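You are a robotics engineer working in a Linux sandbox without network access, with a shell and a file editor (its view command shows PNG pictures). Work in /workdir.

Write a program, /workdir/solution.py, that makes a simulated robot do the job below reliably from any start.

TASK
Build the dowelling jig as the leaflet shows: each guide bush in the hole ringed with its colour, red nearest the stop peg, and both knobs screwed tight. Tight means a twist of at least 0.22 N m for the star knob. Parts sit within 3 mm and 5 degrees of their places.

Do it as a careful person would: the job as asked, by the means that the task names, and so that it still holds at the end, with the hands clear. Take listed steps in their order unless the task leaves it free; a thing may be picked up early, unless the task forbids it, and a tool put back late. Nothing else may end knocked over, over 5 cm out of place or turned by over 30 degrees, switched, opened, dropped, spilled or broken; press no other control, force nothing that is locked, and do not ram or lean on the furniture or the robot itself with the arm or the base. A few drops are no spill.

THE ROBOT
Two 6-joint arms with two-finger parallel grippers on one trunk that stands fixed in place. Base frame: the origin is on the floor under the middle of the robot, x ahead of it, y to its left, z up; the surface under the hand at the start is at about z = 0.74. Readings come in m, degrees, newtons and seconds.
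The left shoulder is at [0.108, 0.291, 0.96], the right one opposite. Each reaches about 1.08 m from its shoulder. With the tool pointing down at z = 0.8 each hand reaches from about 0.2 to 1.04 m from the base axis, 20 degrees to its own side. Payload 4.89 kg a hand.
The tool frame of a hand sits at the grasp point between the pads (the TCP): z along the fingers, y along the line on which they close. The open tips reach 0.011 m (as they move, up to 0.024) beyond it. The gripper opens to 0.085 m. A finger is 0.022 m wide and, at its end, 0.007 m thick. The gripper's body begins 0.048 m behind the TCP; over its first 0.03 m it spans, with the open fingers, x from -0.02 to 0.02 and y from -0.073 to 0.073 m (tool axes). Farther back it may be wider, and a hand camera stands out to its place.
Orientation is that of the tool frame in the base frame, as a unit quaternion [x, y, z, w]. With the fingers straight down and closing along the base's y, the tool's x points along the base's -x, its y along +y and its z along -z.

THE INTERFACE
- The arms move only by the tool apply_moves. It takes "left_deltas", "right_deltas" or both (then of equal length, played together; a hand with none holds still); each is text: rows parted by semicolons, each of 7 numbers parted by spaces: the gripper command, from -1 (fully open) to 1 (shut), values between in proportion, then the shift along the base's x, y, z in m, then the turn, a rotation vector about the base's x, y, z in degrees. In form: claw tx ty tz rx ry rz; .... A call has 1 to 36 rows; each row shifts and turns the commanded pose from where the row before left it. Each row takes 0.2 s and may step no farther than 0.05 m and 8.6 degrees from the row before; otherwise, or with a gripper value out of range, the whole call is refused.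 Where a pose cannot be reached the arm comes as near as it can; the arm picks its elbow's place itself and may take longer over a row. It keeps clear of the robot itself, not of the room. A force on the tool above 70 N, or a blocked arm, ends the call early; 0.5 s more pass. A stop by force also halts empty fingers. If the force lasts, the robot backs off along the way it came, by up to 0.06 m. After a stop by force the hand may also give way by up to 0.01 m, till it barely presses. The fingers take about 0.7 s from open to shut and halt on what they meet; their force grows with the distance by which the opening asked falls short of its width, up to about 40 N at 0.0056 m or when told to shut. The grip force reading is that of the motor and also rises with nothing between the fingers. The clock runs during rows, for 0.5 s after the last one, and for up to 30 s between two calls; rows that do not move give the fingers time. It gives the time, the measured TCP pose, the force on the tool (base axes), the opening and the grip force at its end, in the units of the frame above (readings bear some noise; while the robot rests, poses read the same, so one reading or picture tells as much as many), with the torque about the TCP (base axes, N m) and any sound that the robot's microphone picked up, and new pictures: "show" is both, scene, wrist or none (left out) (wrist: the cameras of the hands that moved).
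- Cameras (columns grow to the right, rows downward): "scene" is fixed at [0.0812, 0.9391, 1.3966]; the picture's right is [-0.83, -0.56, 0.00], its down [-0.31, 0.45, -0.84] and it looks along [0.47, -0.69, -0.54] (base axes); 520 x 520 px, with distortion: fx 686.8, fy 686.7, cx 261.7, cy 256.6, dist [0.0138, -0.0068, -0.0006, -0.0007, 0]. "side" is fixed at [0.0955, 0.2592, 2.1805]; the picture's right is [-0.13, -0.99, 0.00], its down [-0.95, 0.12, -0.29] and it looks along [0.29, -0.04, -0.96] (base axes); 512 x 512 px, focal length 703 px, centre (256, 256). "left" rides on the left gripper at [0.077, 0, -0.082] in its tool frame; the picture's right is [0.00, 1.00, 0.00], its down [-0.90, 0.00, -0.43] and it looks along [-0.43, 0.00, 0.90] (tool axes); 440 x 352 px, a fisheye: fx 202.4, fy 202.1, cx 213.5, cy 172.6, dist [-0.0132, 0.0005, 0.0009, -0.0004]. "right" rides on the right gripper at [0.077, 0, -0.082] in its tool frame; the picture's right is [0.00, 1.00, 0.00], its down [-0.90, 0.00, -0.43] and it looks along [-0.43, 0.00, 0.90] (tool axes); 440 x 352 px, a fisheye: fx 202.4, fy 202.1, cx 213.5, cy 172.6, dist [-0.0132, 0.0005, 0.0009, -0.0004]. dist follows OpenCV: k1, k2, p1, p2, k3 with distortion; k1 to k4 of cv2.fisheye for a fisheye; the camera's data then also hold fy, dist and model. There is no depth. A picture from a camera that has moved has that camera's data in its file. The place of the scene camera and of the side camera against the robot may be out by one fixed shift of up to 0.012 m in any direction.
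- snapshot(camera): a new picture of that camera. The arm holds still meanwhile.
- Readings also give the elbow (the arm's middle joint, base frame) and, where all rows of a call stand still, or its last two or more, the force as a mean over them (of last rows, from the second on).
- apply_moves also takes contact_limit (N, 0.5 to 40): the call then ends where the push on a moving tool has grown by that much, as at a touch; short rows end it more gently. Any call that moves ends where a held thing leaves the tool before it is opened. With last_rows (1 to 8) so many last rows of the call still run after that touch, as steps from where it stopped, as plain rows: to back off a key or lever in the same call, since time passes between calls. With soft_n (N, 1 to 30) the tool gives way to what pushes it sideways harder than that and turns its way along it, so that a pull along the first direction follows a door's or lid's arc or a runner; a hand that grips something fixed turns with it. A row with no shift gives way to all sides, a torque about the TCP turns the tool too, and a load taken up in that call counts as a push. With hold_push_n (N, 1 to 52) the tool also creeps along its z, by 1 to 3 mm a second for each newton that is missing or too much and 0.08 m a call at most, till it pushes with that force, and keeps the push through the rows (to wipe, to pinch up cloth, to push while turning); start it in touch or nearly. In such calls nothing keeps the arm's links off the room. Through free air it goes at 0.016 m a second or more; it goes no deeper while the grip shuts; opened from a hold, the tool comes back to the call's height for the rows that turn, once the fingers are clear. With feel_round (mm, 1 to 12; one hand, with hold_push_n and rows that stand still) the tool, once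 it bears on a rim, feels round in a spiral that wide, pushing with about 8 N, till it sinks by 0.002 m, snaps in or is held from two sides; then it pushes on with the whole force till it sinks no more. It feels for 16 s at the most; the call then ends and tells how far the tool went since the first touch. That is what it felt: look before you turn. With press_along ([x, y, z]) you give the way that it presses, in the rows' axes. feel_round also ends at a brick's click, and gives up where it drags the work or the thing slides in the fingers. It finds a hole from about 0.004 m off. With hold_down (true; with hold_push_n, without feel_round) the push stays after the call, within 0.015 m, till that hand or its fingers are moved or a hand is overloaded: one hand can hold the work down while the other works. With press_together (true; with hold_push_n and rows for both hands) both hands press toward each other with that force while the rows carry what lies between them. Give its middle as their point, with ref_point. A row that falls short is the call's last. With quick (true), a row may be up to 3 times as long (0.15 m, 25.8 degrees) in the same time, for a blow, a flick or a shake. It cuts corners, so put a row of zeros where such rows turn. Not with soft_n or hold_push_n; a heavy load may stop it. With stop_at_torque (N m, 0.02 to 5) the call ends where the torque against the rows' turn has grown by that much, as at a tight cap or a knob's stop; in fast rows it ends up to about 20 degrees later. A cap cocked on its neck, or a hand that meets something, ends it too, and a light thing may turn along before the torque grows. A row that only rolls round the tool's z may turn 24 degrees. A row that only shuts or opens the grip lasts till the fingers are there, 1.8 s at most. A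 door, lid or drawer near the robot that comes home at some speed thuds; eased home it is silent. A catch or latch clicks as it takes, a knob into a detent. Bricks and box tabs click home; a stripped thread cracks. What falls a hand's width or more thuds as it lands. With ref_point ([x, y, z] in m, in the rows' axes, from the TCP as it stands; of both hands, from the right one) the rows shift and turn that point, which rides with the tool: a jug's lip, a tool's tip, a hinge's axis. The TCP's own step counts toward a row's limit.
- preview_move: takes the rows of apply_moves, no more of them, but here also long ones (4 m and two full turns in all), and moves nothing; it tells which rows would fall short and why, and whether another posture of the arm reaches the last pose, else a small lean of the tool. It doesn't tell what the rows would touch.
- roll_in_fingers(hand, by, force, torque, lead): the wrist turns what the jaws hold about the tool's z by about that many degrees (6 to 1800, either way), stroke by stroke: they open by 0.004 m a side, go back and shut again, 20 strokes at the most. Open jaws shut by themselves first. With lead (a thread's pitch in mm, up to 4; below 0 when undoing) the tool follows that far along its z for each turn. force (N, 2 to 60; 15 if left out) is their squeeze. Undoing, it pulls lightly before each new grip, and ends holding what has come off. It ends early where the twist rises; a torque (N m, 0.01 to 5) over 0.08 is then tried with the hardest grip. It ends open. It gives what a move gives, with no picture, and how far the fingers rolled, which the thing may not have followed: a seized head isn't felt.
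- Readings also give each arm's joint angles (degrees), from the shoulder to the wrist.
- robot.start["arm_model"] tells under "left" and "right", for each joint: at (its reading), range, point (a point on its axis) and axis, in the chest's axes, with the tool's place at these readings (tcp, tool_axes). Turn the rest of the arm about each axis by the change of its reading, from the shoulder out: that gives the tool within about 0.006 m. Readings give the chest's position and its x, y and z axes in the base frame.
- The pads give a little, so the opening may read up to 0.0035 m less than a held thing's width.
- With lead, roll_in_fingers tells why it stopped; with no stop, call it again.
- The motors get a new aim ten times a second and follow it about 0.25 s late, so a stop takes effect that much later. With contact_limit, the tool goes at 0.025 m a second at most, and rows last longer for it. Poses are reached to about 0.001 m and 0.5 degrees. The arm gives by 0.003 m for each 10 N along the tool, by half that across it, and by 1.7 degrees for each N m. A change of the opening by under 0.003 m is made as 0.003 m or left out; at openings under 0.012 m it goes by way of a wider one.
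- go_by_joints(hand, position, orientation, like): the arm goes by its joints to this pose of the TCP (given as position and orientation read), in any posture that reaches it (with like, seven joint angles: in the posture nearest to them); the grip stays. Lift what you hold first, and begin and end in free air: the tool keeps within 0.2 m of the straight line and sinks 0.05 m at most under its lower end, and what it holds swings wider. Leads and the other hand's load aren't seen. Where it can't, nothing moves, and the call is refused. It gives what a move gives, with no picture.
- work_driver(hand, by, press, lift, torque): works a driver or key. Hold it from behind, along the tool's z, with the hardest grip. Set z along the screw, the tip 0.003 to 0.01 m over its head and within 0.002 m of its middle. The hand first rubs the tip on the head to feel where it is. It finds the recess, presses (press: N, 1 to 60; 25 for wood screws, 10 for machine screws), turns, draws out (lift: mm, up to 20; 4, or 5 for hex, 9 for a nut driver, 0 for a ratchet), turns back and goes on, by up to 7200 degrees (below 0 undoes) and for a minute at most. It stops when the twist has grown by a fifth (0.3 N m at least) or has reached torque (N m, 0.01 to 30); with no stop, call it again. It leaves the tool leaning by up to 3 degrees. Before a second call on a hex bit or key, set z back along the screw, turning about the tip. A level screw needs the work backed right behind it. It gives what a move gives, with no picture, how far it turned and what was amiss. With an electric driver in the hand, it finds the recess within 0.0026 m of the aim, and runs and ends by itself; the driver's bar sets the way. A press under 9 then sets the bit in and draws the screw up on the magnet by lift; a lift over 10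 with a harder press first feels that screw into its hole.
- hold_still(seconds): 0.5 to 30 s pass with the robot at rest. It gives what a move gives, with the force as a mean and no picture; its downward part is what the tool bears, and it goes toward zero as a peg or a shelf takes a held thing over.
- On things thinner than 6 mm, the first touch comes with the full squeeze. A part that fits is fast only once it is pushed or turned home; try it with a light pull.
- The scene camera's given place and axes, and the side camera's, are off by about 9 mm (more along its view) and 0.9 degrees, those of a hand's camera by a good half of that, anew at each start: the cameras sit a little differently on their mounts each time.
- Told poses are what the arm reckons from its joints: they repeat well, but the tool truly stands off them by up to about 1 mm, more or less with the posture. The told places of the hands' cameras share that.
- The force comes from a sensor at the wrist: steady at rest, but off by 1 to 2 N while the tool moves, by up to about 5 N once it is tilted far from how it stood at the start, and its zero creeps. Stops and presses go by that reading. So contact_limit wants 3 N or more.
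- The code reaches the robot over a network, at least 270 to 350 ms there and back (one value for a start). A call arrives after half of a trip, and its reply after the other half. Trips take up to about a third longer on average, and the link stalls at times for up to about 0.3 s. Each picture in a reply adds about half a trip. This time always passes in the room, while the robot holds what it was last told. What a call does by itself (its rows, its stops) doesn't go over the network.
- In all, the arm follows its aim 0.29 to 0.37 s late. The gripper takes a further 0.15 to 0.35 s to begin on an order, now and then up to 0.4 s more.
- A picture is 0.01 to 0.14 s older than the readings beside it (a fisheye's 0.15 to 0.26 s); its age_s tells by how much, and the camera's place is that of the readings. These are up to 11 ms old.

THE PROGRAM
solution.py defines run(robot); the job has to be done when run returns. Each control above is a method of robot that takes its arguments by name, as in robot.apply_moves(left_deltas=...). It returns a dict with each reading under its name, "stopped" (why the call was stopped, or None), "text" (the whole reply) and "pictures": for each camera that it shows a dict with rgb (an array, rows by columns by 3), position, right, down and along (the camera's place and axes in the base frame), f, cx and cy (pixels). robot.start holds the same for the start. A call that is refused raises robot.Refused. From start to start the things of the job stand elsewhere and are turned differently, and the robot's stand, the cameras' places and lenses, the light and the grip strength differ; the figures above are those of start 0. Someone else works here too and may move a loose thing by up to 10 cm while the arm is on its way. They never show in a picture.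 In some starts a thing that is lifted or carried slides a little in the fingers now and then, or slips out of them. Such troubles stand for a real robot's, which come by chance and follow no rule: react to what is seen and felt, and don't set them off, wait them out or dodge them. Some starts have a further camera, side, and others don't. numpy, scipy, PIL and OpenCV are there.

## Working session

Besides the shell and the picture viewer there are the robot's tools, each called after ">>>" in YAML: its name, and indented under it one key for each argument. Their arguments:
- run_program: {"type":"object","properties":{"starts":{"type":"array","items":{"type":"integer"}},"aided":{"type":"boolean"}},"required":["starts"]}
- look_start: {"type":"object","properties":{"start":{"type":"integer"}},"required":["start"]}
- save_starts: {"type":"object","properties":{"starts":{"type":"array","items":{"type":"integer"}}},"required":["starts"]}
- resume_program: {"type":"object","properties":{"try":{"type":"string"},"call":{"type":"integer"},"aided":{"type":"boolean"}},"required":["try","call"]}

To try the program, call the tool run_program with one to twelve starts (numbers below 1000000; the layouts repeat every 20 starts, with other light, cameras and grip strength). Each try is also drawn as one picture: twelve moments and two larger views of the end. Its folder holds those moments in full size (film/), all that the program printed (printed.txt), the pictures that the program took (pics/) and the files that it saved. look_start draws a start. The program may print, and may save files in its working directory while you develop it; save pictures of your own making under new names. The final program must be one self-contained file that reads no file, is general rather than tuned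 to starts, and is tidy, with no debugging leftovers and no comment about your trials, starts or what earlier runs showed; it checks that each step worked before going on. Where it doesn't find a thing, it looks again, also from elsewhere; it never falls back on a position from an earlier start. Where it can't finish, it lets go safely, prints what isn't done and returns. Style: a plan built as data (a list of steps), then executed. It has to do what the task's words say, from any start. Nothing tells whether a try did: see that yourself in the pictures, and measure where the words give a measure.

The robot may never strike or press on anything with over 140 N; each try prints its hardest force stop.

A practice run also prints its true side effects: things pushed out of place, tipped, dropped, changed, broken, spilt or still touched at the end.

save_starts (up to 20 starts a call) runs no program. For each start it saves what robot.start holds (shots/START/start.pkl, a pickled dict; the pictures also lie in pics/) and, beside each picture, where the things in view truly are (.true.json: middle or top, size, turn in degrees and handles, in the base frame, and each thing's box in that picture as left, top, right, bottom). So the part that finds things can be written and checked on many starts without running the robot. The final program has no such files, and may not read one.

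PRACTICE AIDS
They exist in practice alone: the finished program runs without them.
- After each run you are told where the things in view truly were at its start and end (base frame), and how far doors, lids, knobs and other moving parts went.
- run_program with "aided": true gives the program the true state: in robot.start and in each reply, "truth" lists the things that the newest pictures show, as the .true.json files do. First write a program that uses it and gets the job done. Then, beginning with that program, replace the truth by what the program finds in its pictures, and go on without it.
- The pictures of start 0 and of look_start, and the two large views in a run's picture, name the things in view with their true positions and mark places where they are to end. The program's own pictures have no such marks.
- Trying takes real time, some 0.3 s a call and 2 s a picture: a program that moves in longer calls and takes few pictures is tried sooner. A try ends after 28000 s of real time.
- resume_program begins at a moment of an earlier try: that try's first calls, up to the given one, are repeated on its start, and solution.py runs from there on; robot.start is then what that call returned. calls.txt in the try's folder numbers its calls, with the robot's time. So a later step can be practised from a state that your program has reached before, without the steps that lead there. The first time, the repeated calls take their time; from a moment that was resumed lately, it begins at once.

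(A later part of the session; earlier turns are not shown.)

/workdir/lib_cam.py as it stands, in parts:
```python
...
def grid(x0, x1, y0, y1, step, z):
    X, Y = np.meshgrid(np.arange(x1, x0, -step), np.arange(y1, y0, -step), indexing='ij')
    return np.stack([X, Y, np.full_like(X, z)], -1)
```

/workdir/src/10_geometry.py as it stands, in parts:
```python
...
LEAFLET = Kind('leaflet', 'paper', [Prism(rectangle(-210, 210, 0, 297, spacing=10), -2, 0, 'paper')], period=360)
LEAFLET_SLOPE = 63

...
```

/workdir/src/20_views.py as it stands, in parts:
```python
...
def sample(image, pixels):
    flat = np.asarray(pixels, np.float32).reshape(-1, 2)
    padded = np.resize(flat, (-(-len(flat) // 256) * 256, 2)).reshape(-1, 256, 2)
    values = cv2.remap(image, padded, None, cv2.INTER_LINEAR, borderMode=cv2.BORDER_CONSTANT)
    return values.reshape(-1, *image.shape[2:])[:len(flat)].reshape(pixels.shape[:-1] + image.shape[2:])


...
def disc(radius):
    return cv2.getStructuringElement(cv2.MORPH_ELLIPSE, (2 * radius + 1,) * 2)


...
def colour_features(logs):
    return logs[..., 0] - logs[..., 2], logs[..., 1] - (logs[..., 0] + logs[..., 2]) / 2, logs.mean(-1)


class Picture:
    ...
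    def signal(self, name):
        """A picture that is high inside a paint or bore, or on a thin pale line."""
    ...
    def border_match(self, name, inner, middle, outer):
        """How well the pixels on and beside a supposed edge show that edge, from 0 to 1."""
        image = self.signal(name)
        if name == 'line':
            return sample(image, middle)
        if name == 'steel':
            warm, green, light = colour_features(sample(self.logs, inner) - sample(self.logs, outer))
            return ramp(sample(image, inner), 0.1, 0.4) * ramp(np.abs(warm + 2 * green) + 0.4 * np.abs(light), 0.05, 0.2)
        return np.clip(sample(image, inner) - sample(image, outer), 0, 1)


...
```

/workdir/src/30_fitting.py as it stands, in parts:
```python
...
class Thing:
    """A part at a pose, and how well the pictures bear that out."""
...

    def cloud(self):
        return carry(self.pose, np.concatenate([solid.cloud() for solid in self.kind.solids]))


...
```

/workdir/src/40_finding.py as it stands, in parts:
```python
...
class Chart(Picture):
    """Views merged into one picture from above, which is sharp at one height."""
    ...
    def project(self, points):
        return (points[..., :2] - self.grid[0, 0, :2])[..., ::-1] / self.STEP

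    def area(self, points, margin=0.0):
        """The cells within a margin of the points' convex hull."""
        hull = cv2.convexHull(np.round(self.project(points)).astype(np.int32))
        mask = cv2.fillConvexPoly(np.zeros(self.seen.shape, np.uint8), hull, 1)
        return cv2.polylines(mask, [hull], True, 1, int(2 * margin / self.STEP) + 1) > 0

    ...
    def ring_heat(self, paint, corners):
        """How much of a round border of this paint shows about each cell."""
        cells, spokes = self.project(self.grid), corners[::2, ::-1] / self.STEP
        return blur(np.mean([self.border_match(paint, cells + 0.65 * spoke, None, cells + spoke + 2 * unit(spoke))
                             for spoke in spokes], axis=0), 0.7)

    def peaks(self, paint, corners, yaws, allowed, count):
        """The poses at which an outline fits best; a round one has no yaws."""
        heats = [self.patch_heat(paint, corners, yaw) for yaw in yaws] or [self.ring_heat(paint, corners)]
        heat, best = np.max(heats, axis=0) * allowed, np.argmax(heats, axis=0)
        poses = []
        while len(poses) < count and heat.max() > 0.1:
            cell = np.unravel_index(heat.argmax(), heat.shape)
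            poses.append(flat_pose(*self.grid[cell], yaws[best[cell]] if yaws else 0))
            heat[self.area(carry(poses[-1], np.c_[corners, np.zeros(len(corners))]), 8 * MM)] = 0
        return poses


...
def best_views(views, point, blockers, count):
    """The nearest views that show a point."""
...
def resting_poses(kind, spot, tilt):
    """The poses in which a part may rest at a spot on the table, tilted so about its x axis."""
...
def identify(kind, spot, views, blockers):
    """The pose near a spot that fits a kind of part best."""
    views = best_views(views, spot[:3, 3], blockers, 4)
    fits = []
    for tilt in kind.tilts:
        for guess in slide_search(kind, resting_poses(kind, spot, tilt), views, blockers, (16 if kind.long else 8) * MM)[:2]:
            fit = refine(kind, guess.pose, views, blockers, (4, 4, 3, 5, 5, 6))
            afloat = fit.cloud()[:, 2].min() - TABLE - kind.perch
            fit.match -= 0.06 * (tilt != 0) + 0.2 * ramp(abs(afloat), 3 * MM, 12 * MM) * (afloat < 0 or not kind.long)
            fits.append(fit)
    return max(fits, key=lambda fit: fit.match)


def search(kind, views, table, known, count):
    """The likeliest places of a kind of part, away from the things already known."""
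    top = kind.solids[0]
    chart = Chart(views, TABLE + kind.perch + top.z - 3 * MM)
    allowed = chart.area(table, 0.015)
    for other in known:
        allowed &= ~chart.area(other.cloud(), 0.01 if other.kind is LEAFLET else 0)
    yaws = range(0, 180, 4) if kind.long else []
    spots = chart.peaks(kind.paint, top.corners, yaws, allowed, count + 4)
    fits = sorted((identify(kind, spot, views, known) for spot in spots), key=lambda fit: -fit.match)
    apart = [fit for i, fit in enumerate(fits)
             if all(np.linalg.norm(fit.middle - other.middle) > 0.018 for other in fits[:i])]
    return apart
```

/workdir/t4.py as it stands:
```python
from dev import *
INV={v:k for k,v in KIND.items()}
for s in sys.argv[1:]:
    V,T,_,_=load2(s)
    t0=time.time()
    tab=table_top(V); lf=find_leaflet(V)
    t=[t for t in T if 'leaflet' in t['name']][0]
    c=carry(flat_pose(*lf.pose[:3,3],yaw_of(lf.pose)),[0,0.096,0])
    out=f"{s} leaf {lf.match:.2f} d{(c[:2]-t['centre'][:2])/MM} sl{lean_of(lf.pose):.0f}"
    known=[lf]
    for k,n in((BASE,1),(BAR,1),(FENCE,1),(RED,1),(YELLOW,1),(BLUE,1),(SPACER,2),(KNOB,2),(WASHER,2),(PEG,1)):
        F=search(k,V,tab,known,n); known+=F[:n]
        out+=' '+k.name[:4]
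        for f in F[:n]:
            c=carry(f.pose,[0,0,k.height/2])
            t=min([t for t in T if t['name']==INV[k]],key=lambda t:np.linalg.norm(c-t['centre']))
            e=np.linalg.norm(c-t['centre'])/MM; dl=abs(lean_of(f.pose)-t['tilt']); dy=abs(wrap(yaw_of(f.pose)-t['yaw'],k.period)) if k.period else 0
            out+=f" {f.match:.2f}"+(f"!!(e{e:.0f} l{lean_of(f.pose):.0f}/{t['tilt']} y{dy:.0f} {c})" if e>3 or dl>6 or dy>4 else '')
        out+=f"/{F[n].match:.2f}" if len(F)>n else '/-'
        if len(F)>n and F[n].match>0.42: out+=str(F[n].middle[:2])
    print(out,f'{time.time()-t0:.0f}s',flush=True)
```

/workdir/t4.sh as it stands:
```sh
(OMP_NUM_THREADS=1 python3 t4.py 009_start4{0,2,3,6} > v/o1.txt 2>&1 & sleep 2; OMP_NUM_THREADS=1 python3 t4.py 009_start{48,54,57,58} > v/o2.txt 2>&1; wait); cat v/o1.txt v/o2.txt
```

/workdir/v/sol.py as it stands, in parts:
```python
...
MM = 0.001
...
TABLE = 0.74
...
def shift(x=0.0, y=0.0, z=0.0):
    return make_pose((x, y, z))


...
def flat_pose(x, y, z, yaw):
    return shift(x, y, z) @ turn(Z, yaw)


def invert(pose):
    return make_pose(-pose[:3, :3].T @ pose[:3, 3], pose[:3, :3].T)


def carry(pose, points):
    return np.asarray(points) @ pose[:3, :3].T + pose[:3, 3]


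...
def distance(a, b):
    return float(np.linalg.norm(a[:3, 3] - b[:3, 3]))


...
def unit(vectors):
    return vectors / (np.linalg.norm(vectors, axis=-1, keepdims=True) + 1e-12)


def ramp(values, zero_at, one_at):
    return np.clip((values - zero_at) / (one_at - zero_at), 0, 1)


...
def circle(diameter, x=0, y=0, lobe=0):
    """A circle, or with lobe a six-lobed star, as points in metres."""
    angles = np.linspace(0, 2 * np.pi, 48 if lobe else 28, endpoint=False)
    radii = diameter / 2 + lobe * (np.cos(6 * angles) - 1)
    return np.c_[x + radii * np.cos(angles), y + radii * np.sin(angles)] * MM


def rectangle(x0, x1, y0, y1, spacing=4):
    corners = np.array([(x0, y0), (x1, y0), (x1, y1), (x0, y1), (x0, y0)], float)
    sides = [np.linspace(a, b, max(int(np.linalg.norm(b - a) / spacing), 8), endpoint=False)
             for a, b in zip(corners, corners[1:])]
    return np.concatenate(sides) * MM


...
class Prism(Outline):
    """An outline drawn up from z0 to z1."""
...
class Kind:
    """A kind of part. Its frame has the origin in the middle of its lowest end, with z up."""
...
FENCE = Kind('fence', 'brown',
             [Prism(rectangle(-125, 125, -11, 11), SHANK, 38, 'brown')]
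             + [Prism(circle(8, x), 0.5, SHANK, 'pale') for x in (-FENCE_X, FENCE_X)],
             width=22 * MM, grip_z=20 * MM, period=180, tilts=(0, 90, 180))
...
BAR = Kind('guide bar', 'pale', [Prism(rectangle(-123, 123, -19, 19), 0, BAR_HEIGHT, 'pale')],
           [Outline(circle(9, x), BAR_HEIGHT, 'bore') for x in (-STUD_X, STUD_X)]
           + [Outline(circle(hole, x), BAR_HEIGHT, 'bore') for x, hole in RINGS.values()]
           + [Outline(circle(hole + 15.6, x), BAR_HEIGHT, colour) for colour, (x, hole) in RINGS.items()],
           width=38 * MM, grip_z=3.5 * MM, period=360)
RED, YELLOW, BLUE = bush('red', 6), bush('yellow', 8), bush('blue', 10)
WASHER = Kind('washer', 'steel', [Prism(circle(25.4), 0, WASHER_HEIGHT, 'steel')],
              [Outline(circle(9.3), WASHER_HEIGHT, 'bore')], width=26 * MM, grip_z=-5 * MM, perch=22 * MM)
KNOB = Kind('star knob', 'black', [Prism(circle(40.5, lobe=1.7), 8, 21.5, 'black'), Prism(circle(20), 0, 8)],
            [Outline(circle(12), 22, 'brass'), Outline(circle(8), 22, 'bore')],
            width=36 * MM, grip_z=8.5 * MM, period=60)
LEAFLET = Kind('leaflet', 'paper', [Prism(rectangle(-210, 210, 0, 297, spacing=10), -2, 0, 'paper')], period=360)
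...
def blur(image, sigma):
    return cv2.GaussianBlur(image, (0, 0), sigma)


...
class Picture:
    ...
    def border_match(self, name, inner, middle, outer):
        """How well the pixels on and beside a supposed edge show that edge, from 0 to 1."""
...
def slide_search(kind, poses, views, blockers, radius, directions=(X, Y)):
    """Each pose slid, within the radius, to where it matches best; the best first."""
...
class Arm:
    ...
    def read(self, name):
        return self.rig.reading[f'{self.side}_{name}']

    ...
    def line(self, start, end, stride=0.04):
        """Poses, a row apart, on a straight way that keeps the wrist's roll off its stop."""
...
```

View /workdir/v/a.png

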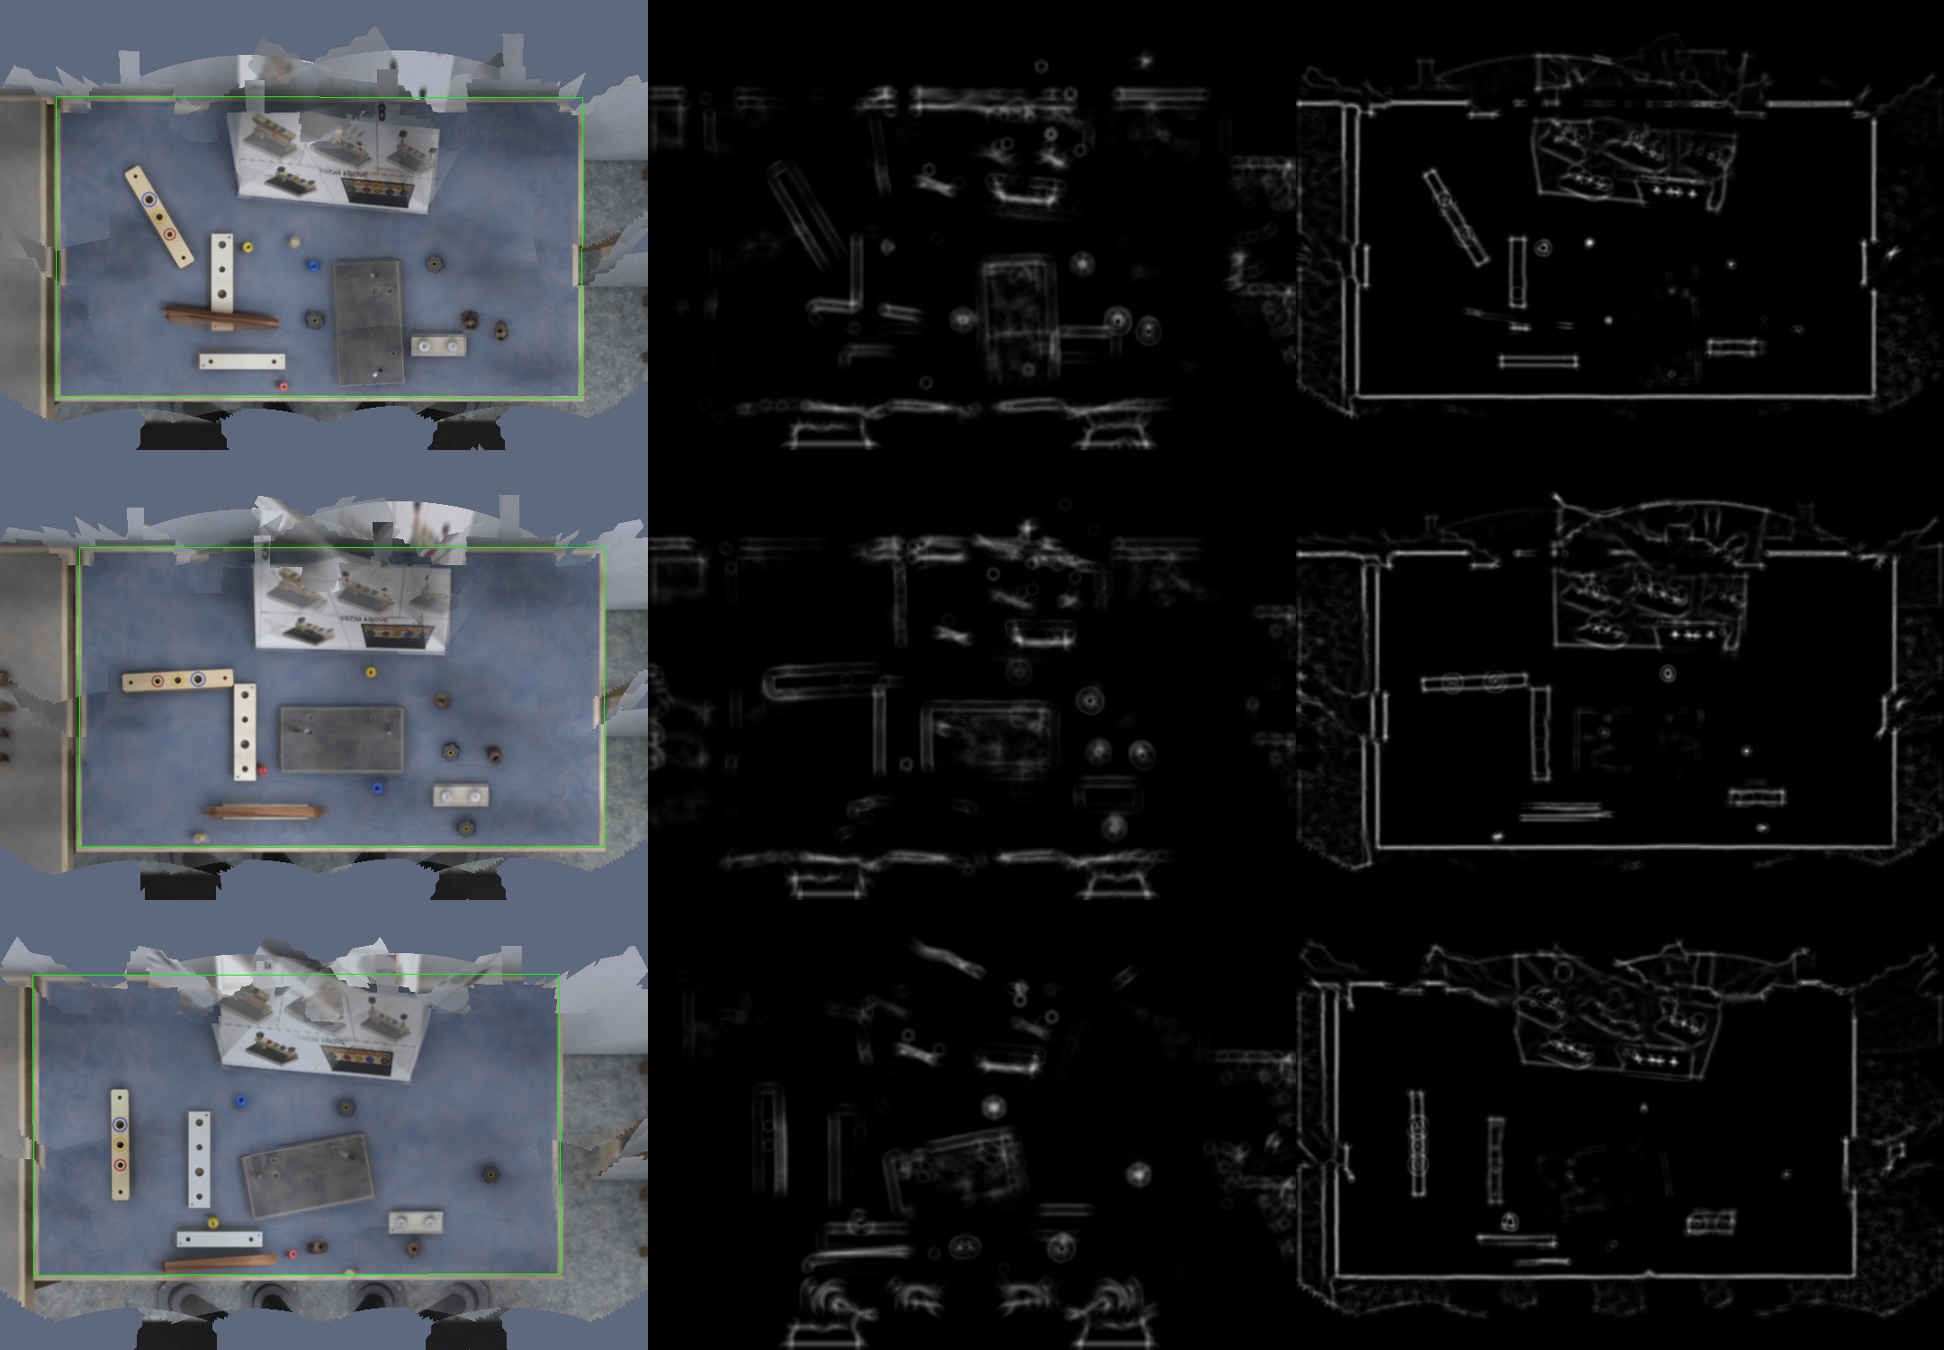

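```bash
cd /workdir && python3 - <<'EOF'
p='/workdir/src/40_finding.py'; s=open(p).read()
s=s.replace('''        """How much of a round border of this paint shows about each cell."""
        cells, spokes = self.project(self.grid), corners[::2, ::-1] / self.STEP
        return blur(np.mean([self.border_match(paint, cells + 0.65 * spoke, None, cells + spoke + 2 * unit(spoke))
                             for spoke in spokes], axis=0), 0.7)
''','''        """How much of a round border of this paint shows about each cell, less what straight edges account for."""
        cells, spokes = self.project(self.grid), corners[::2, ::-1] / self.STEP
        heat = blur(np.mean([self.border_match(paint, cells + 0.65 * spoke, None, cells + spoke + 2 * unit(spoke))
                             for spoke in spokes], axis=0), 0.7)
        ends = np.round(15 * unit(circle(1)[:14])).astype(int)
        lines = [cv2.line(np.zeros((31, 31), np.uint8), 15 - end, 15 + end, 1) for end in ends]
        return heat - np.max([cv2.morphologyEx(heat, cv2.MORPH_OPEN, line) for line in lines], axis=0)
''')
a=s.index("def search(")
s=s[:a]+'''def search(kind, views, table, known, count):
    """The likeliest places of a kind of part, away from the things already known; the best first."""
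    top = kind.solids[0]
    chart = Chart(views, TABLE + kind.perch + top.z - 3 * MM)
    allowed = chart.area(table, 0.02)
    for other in known:
        cloud = other.cloud()
        allowed &= ~(chart.area(np.r_[cloud, cloud + X], 0.01) if other.kind is LEAFLET else chart.area(cloud))
    if kind.long:
        spots = chart.peaks(kind.paint, top.corners, range(0, 180, 4), allowed, count + 4)
    else:
        glances = [slide_search(kind, resting_poses(kind, spot, 0)[:1], best_views(views, spot[:3, 3], known, 4), known, 6 * MM)[0]
                   for spot in chart.peaks(kind.paint, top.corners, [], allowed, 30)]
        spots = [shift(*glance.middle) for glance in sorted(glances, key=lambda glance: -glance.match)[:count + 4]]
    fits = sorted((identify(kind, spot, views, known) for spot in spots), key=lambda fit: -fit.match)
    return [fit for i, fit in enumerate(fits) if all(np.linalg.norm(fit.middle - other.middle) > 0.018 for other in fits[:i])]
'''
s=s.replace("heat.max() > 0.1:","heat.max() > 0.08:")
open(p,'w').write(s)
EOF
bash t4.sh
```

```text
009_start40 leaf 0.87 d[ 0.9  -1.61] sl62 base 0.51/0.17 guid 0.61/0.19 fenc 0.78/0.36 red  0.73/- yell 0.97/0.26 blue 0.87/- spac 0.66 0.60!!(e347 l93/0 y0 [0.38 0.33 0.75])/0.57[ 0.58 -0.21] star 0.68 0.55/0.19 wash 0.54 0.52/0.47[0.56 0.65] stop 0.82/0.52[ 0.48 -0.1 ] 28s
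009_start42 leaf 0.83 d[ 0.17 -0.08] sl63 base 0.53/0.13 guid 0.73/0.17 fenc 0.91/0.41 red  0.89/- yell 0.94/0.38 blue 0.89/- spac 0.77 0.67/0.19 star 0.73 0.59/0.42[ 0.42 -0.32] wash 0.64 0.63/0.38 stop 0.76/0.62[0.41 0.23] 28s
009_start43 leaf 0.80 d[ 1.26 -0.3 ] sl62 base 0.56/0.14 guid 0.67/0.18 fenc 0.89/0.42[0.37 0.54] red  0.81/- yell 0.94/0.37 blue 0.83/- spac 0.72 0.54/0.17 star 0.60 0.58/0.28 wash 0.62 0.61/0.47[0.33 0.01] stop 0.53!!(e635 l85/0 y0 [ 0.36 -0.36  0.75])/0.46[ 0.37 -0.26] 33s
009_start46 leaf 0.64 d[ 1.89 -1.09] sl62 base 0.45/0.10 guid 0.68/0.18 fenc 0.78/0.34 red  0.70/- yell 0.95/0.23 blue 0.81/- spac 0.77 0.67/0.30 star 0.71 0.57!!(e1 l3/0 y4 [0.71 0.1  0.75])/0.26 wash 0.48 0.48/0.42 stop 0.68/0.45[0.35 0.58] 32s
009_start48 leaf 0.75 d[0.47 0.54] sl62 base 0.49/0.04 guid 0.56/0.16 fenc 0.86!!(e3 l1/0 y0 [0.36 0.11 0.76])/0.37 red  0.80/- yell 0.92/0.36 blue 0.85/- spac 0.74 0.71/0.25 star 0.68 0.59/0.26 wash 0.66 0.56/0.47[0.97 0.38] stop 0.71/0.50[ 0.47 -0.16] 27s
009_start54 leaf 0.79 d[-0.37 -0.64] sl62 base 0.50/0.08 guid 0.61/0.16 fenc 0.88!!(e3 l2/0 y0 [0.28 0.   0.76])/0.39 red  0.79/- yell 0.92/0.37 blue 0.79/- spac 0.64 0.54/0.36 star 0.66 0.59/0.26 wash 0.56 0.53/0.39 stop 0.61/0.55[ 0.37 -0.3 ] 28s
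009_start57 leaf 0.68 d[ 0.89 -0.39] sl63 base 0.51/0.09 guid 0.82/0.19 fenc 0.95/0.44[ 0.39 -0.19] red  0.87/- yell 0.87/0.37 blue 0.84/- spac 0.69 0.61/0.22 star 0.64 0.61/0.41 wash 0.59 0.54/0.44[0.97 0.18] stop 0.69/0.48[0.35 0.54] 32s
009_start58 leaf 0.71 d[ 0.95 -0.89] sl61 base 0.54/0.10 guid 0.69/0.16 fenc 0.78/0.44[0.34 0.11] red  0.80/- yell 0.95/0.33 blue 0.91/- spac 0.70 0.61/0.39 star 0.69 0.69/0.24 wash 0.51 0.48/0.39 stop 0.40!!(e142 l91/0 y0 [ 0.42 -0.15  0.75])/0.40 33s
```

```bash
cd /workdir && python3 - <<'EOF'
p='/workdir/src/40_finding.py'; s=open(p).read()
a=s.index("def search(")
s=s[:a]+'''def free_area(chart, table, known):
    """The cells on the table that are not behind the leaflet."""
    hidden = [np.r_[other.cloud(), other.cloud() + X] for other in known if other.kind is LEAFLET]
    return chart.area(table, 0.02) & ~chart.area(np.concatenate(hidden), 0.01)


def find_racks(views, table, known):
    """The pale blocks that are none of the known things. The one that bears the washers is lower."""
    chart = Chart(views, TABLE + 15 * MM)
    pale = (np.maximum(chart.signal('pale'), chart.signal('paper')) > 0.5) & free_area(chart, table, known)
    for other in known:
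        if other.kind is BAR:
            pale &= ~chart.area(other.cloud(), 6 * MM)
        elif other.kind is WASHER:
            pale |= chart.area(other.cloud(), 2 * MM)
    blocks = cv2.morphologyEx(cv2.morphologyEx(pale.astype(np.uint8), cv2.MORPH_OPEN, disc(1)), cv2.MORPH_CLOSE, disc(5))
    racks = []
    for contour in cv2.findContours(cv2.morphologyEx(blocks, cv2.MORPH_OPEN, disc(6)), cv2.RETR_EXTERNAL, cv2.CHAIN_APPROX_NONE)[0]:
        centre, (length, width), yaw = cv2.minAreaRect((chart.grid[contour[:, 0, 1], contour[:, 0, 0], :2] / MM).astype(np.float32))
        pose = flat_pose(*np.multiply(centre, MM), TABLE, yaw)
        low = any(other.kind is WASHER and distance(other.pose, pose) < 0.06 for other in known)
        block = Prism(rectangle(-length / 2, length / 2, -width / 2, width / 2), 0, 12 if low else 18)
        if 40 < max(length, width) < 300:
            racks.append(Thing(Kind('rack', 'pale', [block]), pose))
    return racks


def search(kind, views, table, known, count):
    """The likeliest places of a kind of part, clear of the things already known; the best first."""
    top = kind.solids[0]
    chart = Chart(views, TABLE + kind.perch + top.z - 3 * MM)
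    allowed = free_area(chart, table, known)
    if kind.long:
        spots = chart.peaks(kind.paint, top.corners, range(0, 180, 4), allowed, count + 4)
    else:
        glances = [slide_search(kind, resting_poses(kind, spot, 0)[:1], best_views(views, spot[:3, 3], known, 4), known, 6 * MM)[0]
                   for spot in chart.peaks(kind.paint, top.corners, [], allowed, 30)]
        glances = [glance for glance in glances if not any(other.contains(glance.middle) for other in known)]
        spots = [shift(*glance.middle) for glance in sorted(glances, key=lambda glance: -glance.match)[:count + 5]]
    found = []
    for fit in sorted((identify(kind, spot, views, known) for spot in spots), key=lambda fit: -fit.match):
        if not any(other.contains(fit.middle) for other in known + found):
            found.append(fit)
    return found
'''
s=s.replace("""            fits.append(fit)
    return max""","""            fit.match *= not any(other.contains(fit.middle) for other in blockers)
            fits.append(fit)
    return max""")
open(p,'w').write(s)
p='/workdir/src/30_fitting.py'; s=open(p).read()
s=s.replace("""    def cloud(self):
""","""    def contains(self, point, margin=4 * MM):
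        local = carry(invert(self.pose), point)
        return any((solid.normals @ local < solid.offsets + margin).all() for solid in self.kind.solids)

    def cloud(self):
""")
open(p,'w').write(s)
p='/workdir/src/20_views.py'; s=open(p).read()
s=s.replace("""        if name == 'steel':
            warm, green, light = colour_features(sample(self.logs, inner) - sample(self.logs, outer))
            return ramp(sample(image, inner), 0.1, 0.4) * ramp(np.abs(warm + 2 * green) + 0.4 * np.abs(light), 0.05, 0.2)
        return np.clip(sample(image, inner) - sample(image, outer), 0, 1)
""","""        inside = sample(image, inner)
        if name not in ('steel', 'pale'):
            return np.clip(inside - sample(image, outer), 0, 1)
        warm, green, light = colour_features(sample(self.logs, inner) - sample(self.logs, outer))
        contrast = np.abs(warm + 2 * green) + 0.4 * np.abs(light)
        if name == 'steel':
            return ramp(inside, 0.1, 0.4) * ramp(contrast, 0.05, 0.2)
        return np.maximum(inside - sample(image, outer), 0.8 * inside * ramp(contrast, 0.05, 0.2))
""")
open(p,'w').write(s)
s=open('t4.py').read()
s=s.replace("(FENCE,1),(RED,1)","(FENCE,1),(WASHER,2),(RED,1)").replace("(KNOB,2),(WASHER,2)","(KNOB,2)")
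s=s.replace("        out+=' '+k.name[:4]","""        if k is WASHER:
            R=find_racks(V,tab,known); known+=R; out+=' racks'+str([tuple(int(x) for x in (*np.ptp(r.kind.solids[0].corners,axis=0)/MM,r.kind.height/MM)) for r in R])
        out+=' '+k.name[:4]""")
open('t4.py','w').write(s)
EOF
bash t4.sh
```

```text
009_start40 leaf 0.87 d[ 0.9  -1.61] sl62 base 0.51/0.17 guid 0.61/0.22 fenc 0.79/0.36 racks[(70, 28, 18), (55, 52, 18), (68, 62, 18), (50, 124, 18), (50, 216, 18), (117, 43, 12), (41, 189, 18)] wash 0.54 0.52/0.51[0.67 0.53] red  0.73/- yell 0.97/0.26 blue 0.87/- spac 0.66 0.57/0.53[0.33 0.67] star 0.68 0.55/0.17 stop 0.82/0.69[0.66 0.49] 37s
009_start42 leaf 0.83 d[ 0.17 -0.08] sl63 base 0.53/0.13 guid 0.73/0.17 fenc 0.91/0.43[0.78 0.59] racks[(66, 46, 18), (194, 38, 18), (175, 49, 18), (117, 41, 12), (189, 33, 18)] wash 0.64 0.63/0.45[0.28 0.09] red  0.89/- yell 0.94/0.38 blue 0.89/- spac 0.77 0.67/0.20 star 0.73 0.59/0.17 stop 0.76/0.70[0.41 0.23] 35s
009_start43 leaf 0.80 d[ 1.26 -0.3 ] sl62 base 0.56/0.14 guid 0.68/0.20 fenc 0.89/0.44[0.37 0.54] racks[(48, 32, 18), (36, 58, 18), (41, 50, 18), (152, 54, 18), (96, 42, 18), (175, 31, 18), (48, 216, 18), (120, 44, 12), (86, 32, 18)] wash 0.62 0.61/0.45[0.43 0.14] red  0.81/- yell 0.94/0.37 blue 0.83/- spac 0.72 0.54/0.18 star 0.60 0.58/0.16 stop 0.72!!(e352 l3/0 y0 [0.63 0.32 0.76])/0.58[0.28 0.27] 36s
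009_start46 leaf 0.64 d[ 1.89 -1.09] sl62 base 0.45/0.10 guid 0.68/0.19 fenc 0.78/0.38 racks[(133, 54, 18), (132, 62, 18), (44, 94, 18), (96, 44, 18), (66, 214, 18), (246, 38, 18), (118, 44, 12), (146, 34, 18)] wash 0.48 0.48/0.46[0.36 0.13] red  0.70/- yell 0.95/0.23 blue 0.81/- spac 0.77 0.67/0.19 star 0.71 0.57!!(e1 l3/0 y4 [0.71 0.1  0.75])/0.13 stop 0.87/0.53[0.63 0.44] 34s
009_start48 leaf 0.75 d[0.47 0.54] sl62 base 0.49/0.04 guid 0.56/0.19 fenc 0.86!!(e3 l1/0 y0 [0.36 0.11 0.76])/0.33 racks[(58, 34, 18), (45, 72, 18), (48, 100, 18), (90, 41, 18), (96, 42, 18), (54, 218, 18), (260, 42, 18), (117, 41, 12), (189, 33, 18), (61, 35, 18), (43, 150, 18)] wash 0.66 0.56/0.47[0.97 0.38] red  0.80/- yell 0.92/0.36 blue 0.85/- spac 0.74 0.71/0.25 star 0.68 0.59/0.15 stop 0.80/0.67[0.7  0.45] 38s
009_start54 leaf 0.79 d[-0.37 -0.64] sl62 base 0.50/0.08 guid 0.62/0.18 fenc 0.88!!(e3 l2/0 y0 [0.28 0.   0.76])/0.39 racks[(54, 30, 18), (49, 51, 18), (36, 152, 18), (48, 216, 18), (117, 41, 12), (189, 33, 18), (114, 34, 18)] wash 0.56 0.53/0.39 red  0.79/- yell 0.92/0.37 blue 0.79/- spac 0.64 0.54/0.20 star 0.66 0.59/0.26 stop 0.70!!(e539 l3/0 y0 [0.46 0.43 0.76])/0.61[ 0.38 -0.1 ] 36s
009_start57 leaf 0.68 d[ 0.89 -0.39] sl63 base 0.51/0.09 guid 0.82/0.20 fenc 0.95/0.42 racks[(55, 168, 18), (44, 100, 18), (40, 66, 18), (46, 214, 18), (168, 34, 18), (116, 42, 12), (190, 36, 18), (50, 32, 18)] wash 0.59 0.54/0.44[0.97 0.18] red  0.87/- yell 0.87/0.37 blue 0.84/- spac 0.69 0.61/0.20 star 0.64 0.61/0.18 stop 0.77!!(e329 l2/0 y0 [0.55 0.34 0.76])/0.69[0.5  0.01] 36s
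009_start58 leaf 0.71 d[ 0.95 -0.89] sl61 base 0.54/0.10 guid 0.69/0.16 fenc 0.78/0.46[0.42 0.66] racks[(43, 61, 18), (56, 50, 18), (164, 62, 18), (110, 40, 18), (280, 41, 18), (48, 216, 18), (118, 44, 12), (190, 48, 18)] wash 0.51 0.48/0.48[ 0.68 -0.05] red  0.80/- yell 0.95/0.33 blue 0.91/- spac 0.70 0.61/0.39 star 0.69 0.69/0.11 stop 0.62/0.60[0.48 0.44] 35s
```

```bash
cd /workdir && python3 - <<'EOF'
p='/workdir/src/40_finding.py'; s=open(p).read()
a=s.index("def free_area("); b=s.index("def search(")
s=s[:a]+'''def free_area(chart, table, known):
    """The cells of the table that are not behind the leaflet or taken up by a part."""
    area = chart.area(table, 0.02)
    for other in known:
        if other.kind is LEAFLET:
            area &= ~chart.area(np.r_[other.cloud(), other.cloud() + X], 0.01)
        elif other.kind.width:
            area &= ~chart.area(other.cloud())
    return area


def find_racks(views, table, known):
    """The pale blocks on the table that are none of the known things."""
    chart = Chart(views, TABLE + RACK_HEIGHT * MM)
    pale = (np.maximum(chart.signal('pale'), chart.signal('paper')) > 0.5) & free_area(chart, table, known)
    blocks = cv2.morphologyEx(pale.astype(np.uint8), cv2.MORPH_OPEN, disc(1))
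    blocks = cv2.morphologyEx(cv2.morphologyEx(blocks, cv2.MORPH_CLOSE, disc(8)), cv2.MORPH_OPEN, disc(6))
    racks = []
    for contour in cv2.findContours(blocks, cv2.RETR_EXTERNAL, cv2.CHAIN_APPROX_NONE)[0]:
        (x, y), (length, width), yaw = cv2.minAreaRect(chart.grid[contour[:, 0, 1], contour[:, 0, 0], :2].astype(np.float32))
        block = Prism(rectangle(*np.array([-length, length, -width, width]) / 2 / MM), 0, RACK_HEIGHT)
        if max(length, width) > 0.05 and cv2.pointPolygonTest(table, (x, y), True) > 0.035:
            racks.append(Thing(Kind('rack', 'pale', [block]), flat_pose(x, y, TABLE, yaw)))
    return racks


'''+s[b:]
s=s.replace("""    allowed = free_area(chart, table, known)
""","""    allowed = free_area(chart, table, known)
    if kind.perch:
        allowed &= np.any([chart.area(other.cloud()) for other in known if other.kind.name == 'rack'], axis=0)
""")
open(p,'w').write(s)
p='/workdir/src/10_geometry.py'; s=open(p).read()
s=s.replace("LEAFLET_SLOPE = 63","LEAFLET_SLOPE, RACK_HEIGHT = 62, 18")
open(p,'w').write(s)
s=open('t4.py').read()
s=s.replace("if k is WASHER:","if k is FENCE:").replace("(*np.ptp(r.kind.solids[0].corners,axis=0)/MM,r.kind.height/MM)","np.ptp(r.kind.solids[0].corners,axis=0)/MM")
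s=s.replace("""        if len(F)>n and""","""        if k is not FENCE and len(F)>n and""")
open('t4.py','w').write(s)
EOF
bash t4.sh
```

```text
009_start40 leaf 0.87 d[ 0.9  -1.63] sl62 base 0.51/0.17 guid 0.61/0.22 racks[(63, 68), (47, 214), (118, 43), (190, 33)] fenc 0.79/0.36 wash 0.54 0.52/0.36 red  0.73/- yell 0.97/0.26 blue 0.87/- spac 0.66 0.57/0.53[0.33 0.67] star 0.68 0.55/0.17 stop 0.82/0.48[0.52 0.33] 36s
009_start42 leaf 0.83 d[ 0.17 -0.08] sl63 base 0.53/0.13 guid 0.73/0.17 racks[(49, 216), (41, 118), (189, 34)] fenc 0.91/0.43 wash 0.64 0.63/0.32 red  0.89/- yell 0.94/0.38 blue 0.89/- spac 0.77 0.67/0.20 star 0.73 0.59/0.17 stop 0.76/0.60[0.9 0.6] 35s
009_start43 leaf 0.80 d[ 1.27 -0.32] sl62 base 0.56/0.14 guid 0.68/0.20 racks[(47, 215), (119, 43)] fenc 0.89/0.44 wash 0.62 0.61/0.38 red  0.81/- yell 0.94/0.37 blue 0.83/- spac 0.72 0.54/0.18 star 0.60 0.58/0.16 stop 0.64!!(e660 l91/0 y0 [0.88 0.55 0.75])/0.58[0.28 0.27] 34s
009_start46 leaf 0.64 d[ 1.92 -1.11] sl62 base 0.45/0.10 guid 0.68/0.19 racks[(67, 214), (115, 42), (146, 35)] fenc 0.78/0.38 wash 0.48 0.48/- red  0.70/- yell 0.95/0.23 blue 0.81/- spac 0.77 0.67/0.30 star 0.71 0.57!!(e1 l3/0 y4 [0.71 0.1  0.75])/0.13 stop 0.87/0.69[0.98 0.6 ] 34s
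009_start48 leaf 0.75 d[0.47 0.47] sl62 base 0.49/0.04 guid 0.56/0.19 racks[(89, 43), (80, 222), (118, 42), (189, 39)] fenc 0.86!!(e3 l1/0 y0 [0.36 0.11 0.76])/0.33 wash 0.66 0.56/0.38 red  0.80/- yell 0.92/0.36 blue 0.85/- spac 0.74 0.71/0.25 star 0.68 0.59/0.13 stop 0.90/0.64[0.69 0.45] 35s
009_start54 leaf 0.79 d[-0.39 -0.62] sl62 base 0.50/0.08 guid 0.62/0.18 racks[(47, 211), (118, 41), (189, 34)] fenc 0.88!!(e3 l2/0 y0 [0.28 0.   0.76])/0.39 wash 0.56 0.53/- red  0.79/- yell 0.92/0.37 blue 0.79/- spac 0.64 0.54/0.24 star 0.66 0.59/0.26 stop 0.61/0.47[0.89 0.59] 35s
009_start57 leaf 0.68 d[ 0.9  -0.41] sl63 base 0.51/0.09 guid 0.82/0.20 racks[(99, 50), (48, 213), (115, 40), (188, 35)] fenc 0.95/0.42 wash 0.59 0.54/0.40 red  0.87/- yell 0.87/0.37 blue 0.84/- spac 0.69 0.61/0.22 star 0.64 0.61/0.18 stop 0.69/0.53[0.35 0.54] 35s
009_start58 leaf 0.71 d[ 0.95 -0.91] sl61 base 0.54/0.10 guid 0.69/0.16 racks[(48, 211), (113, 43), (189, 43)] fenc 0.78/0.46 wash 0.51 0.48/- red  0.80/- yell 0.95/0.33 blue 0.91/- spac 0.70 0.61/0.39 star 0.69 0.69/0.11 stop 0.62/0.59[0.94 0.66] 35s
```

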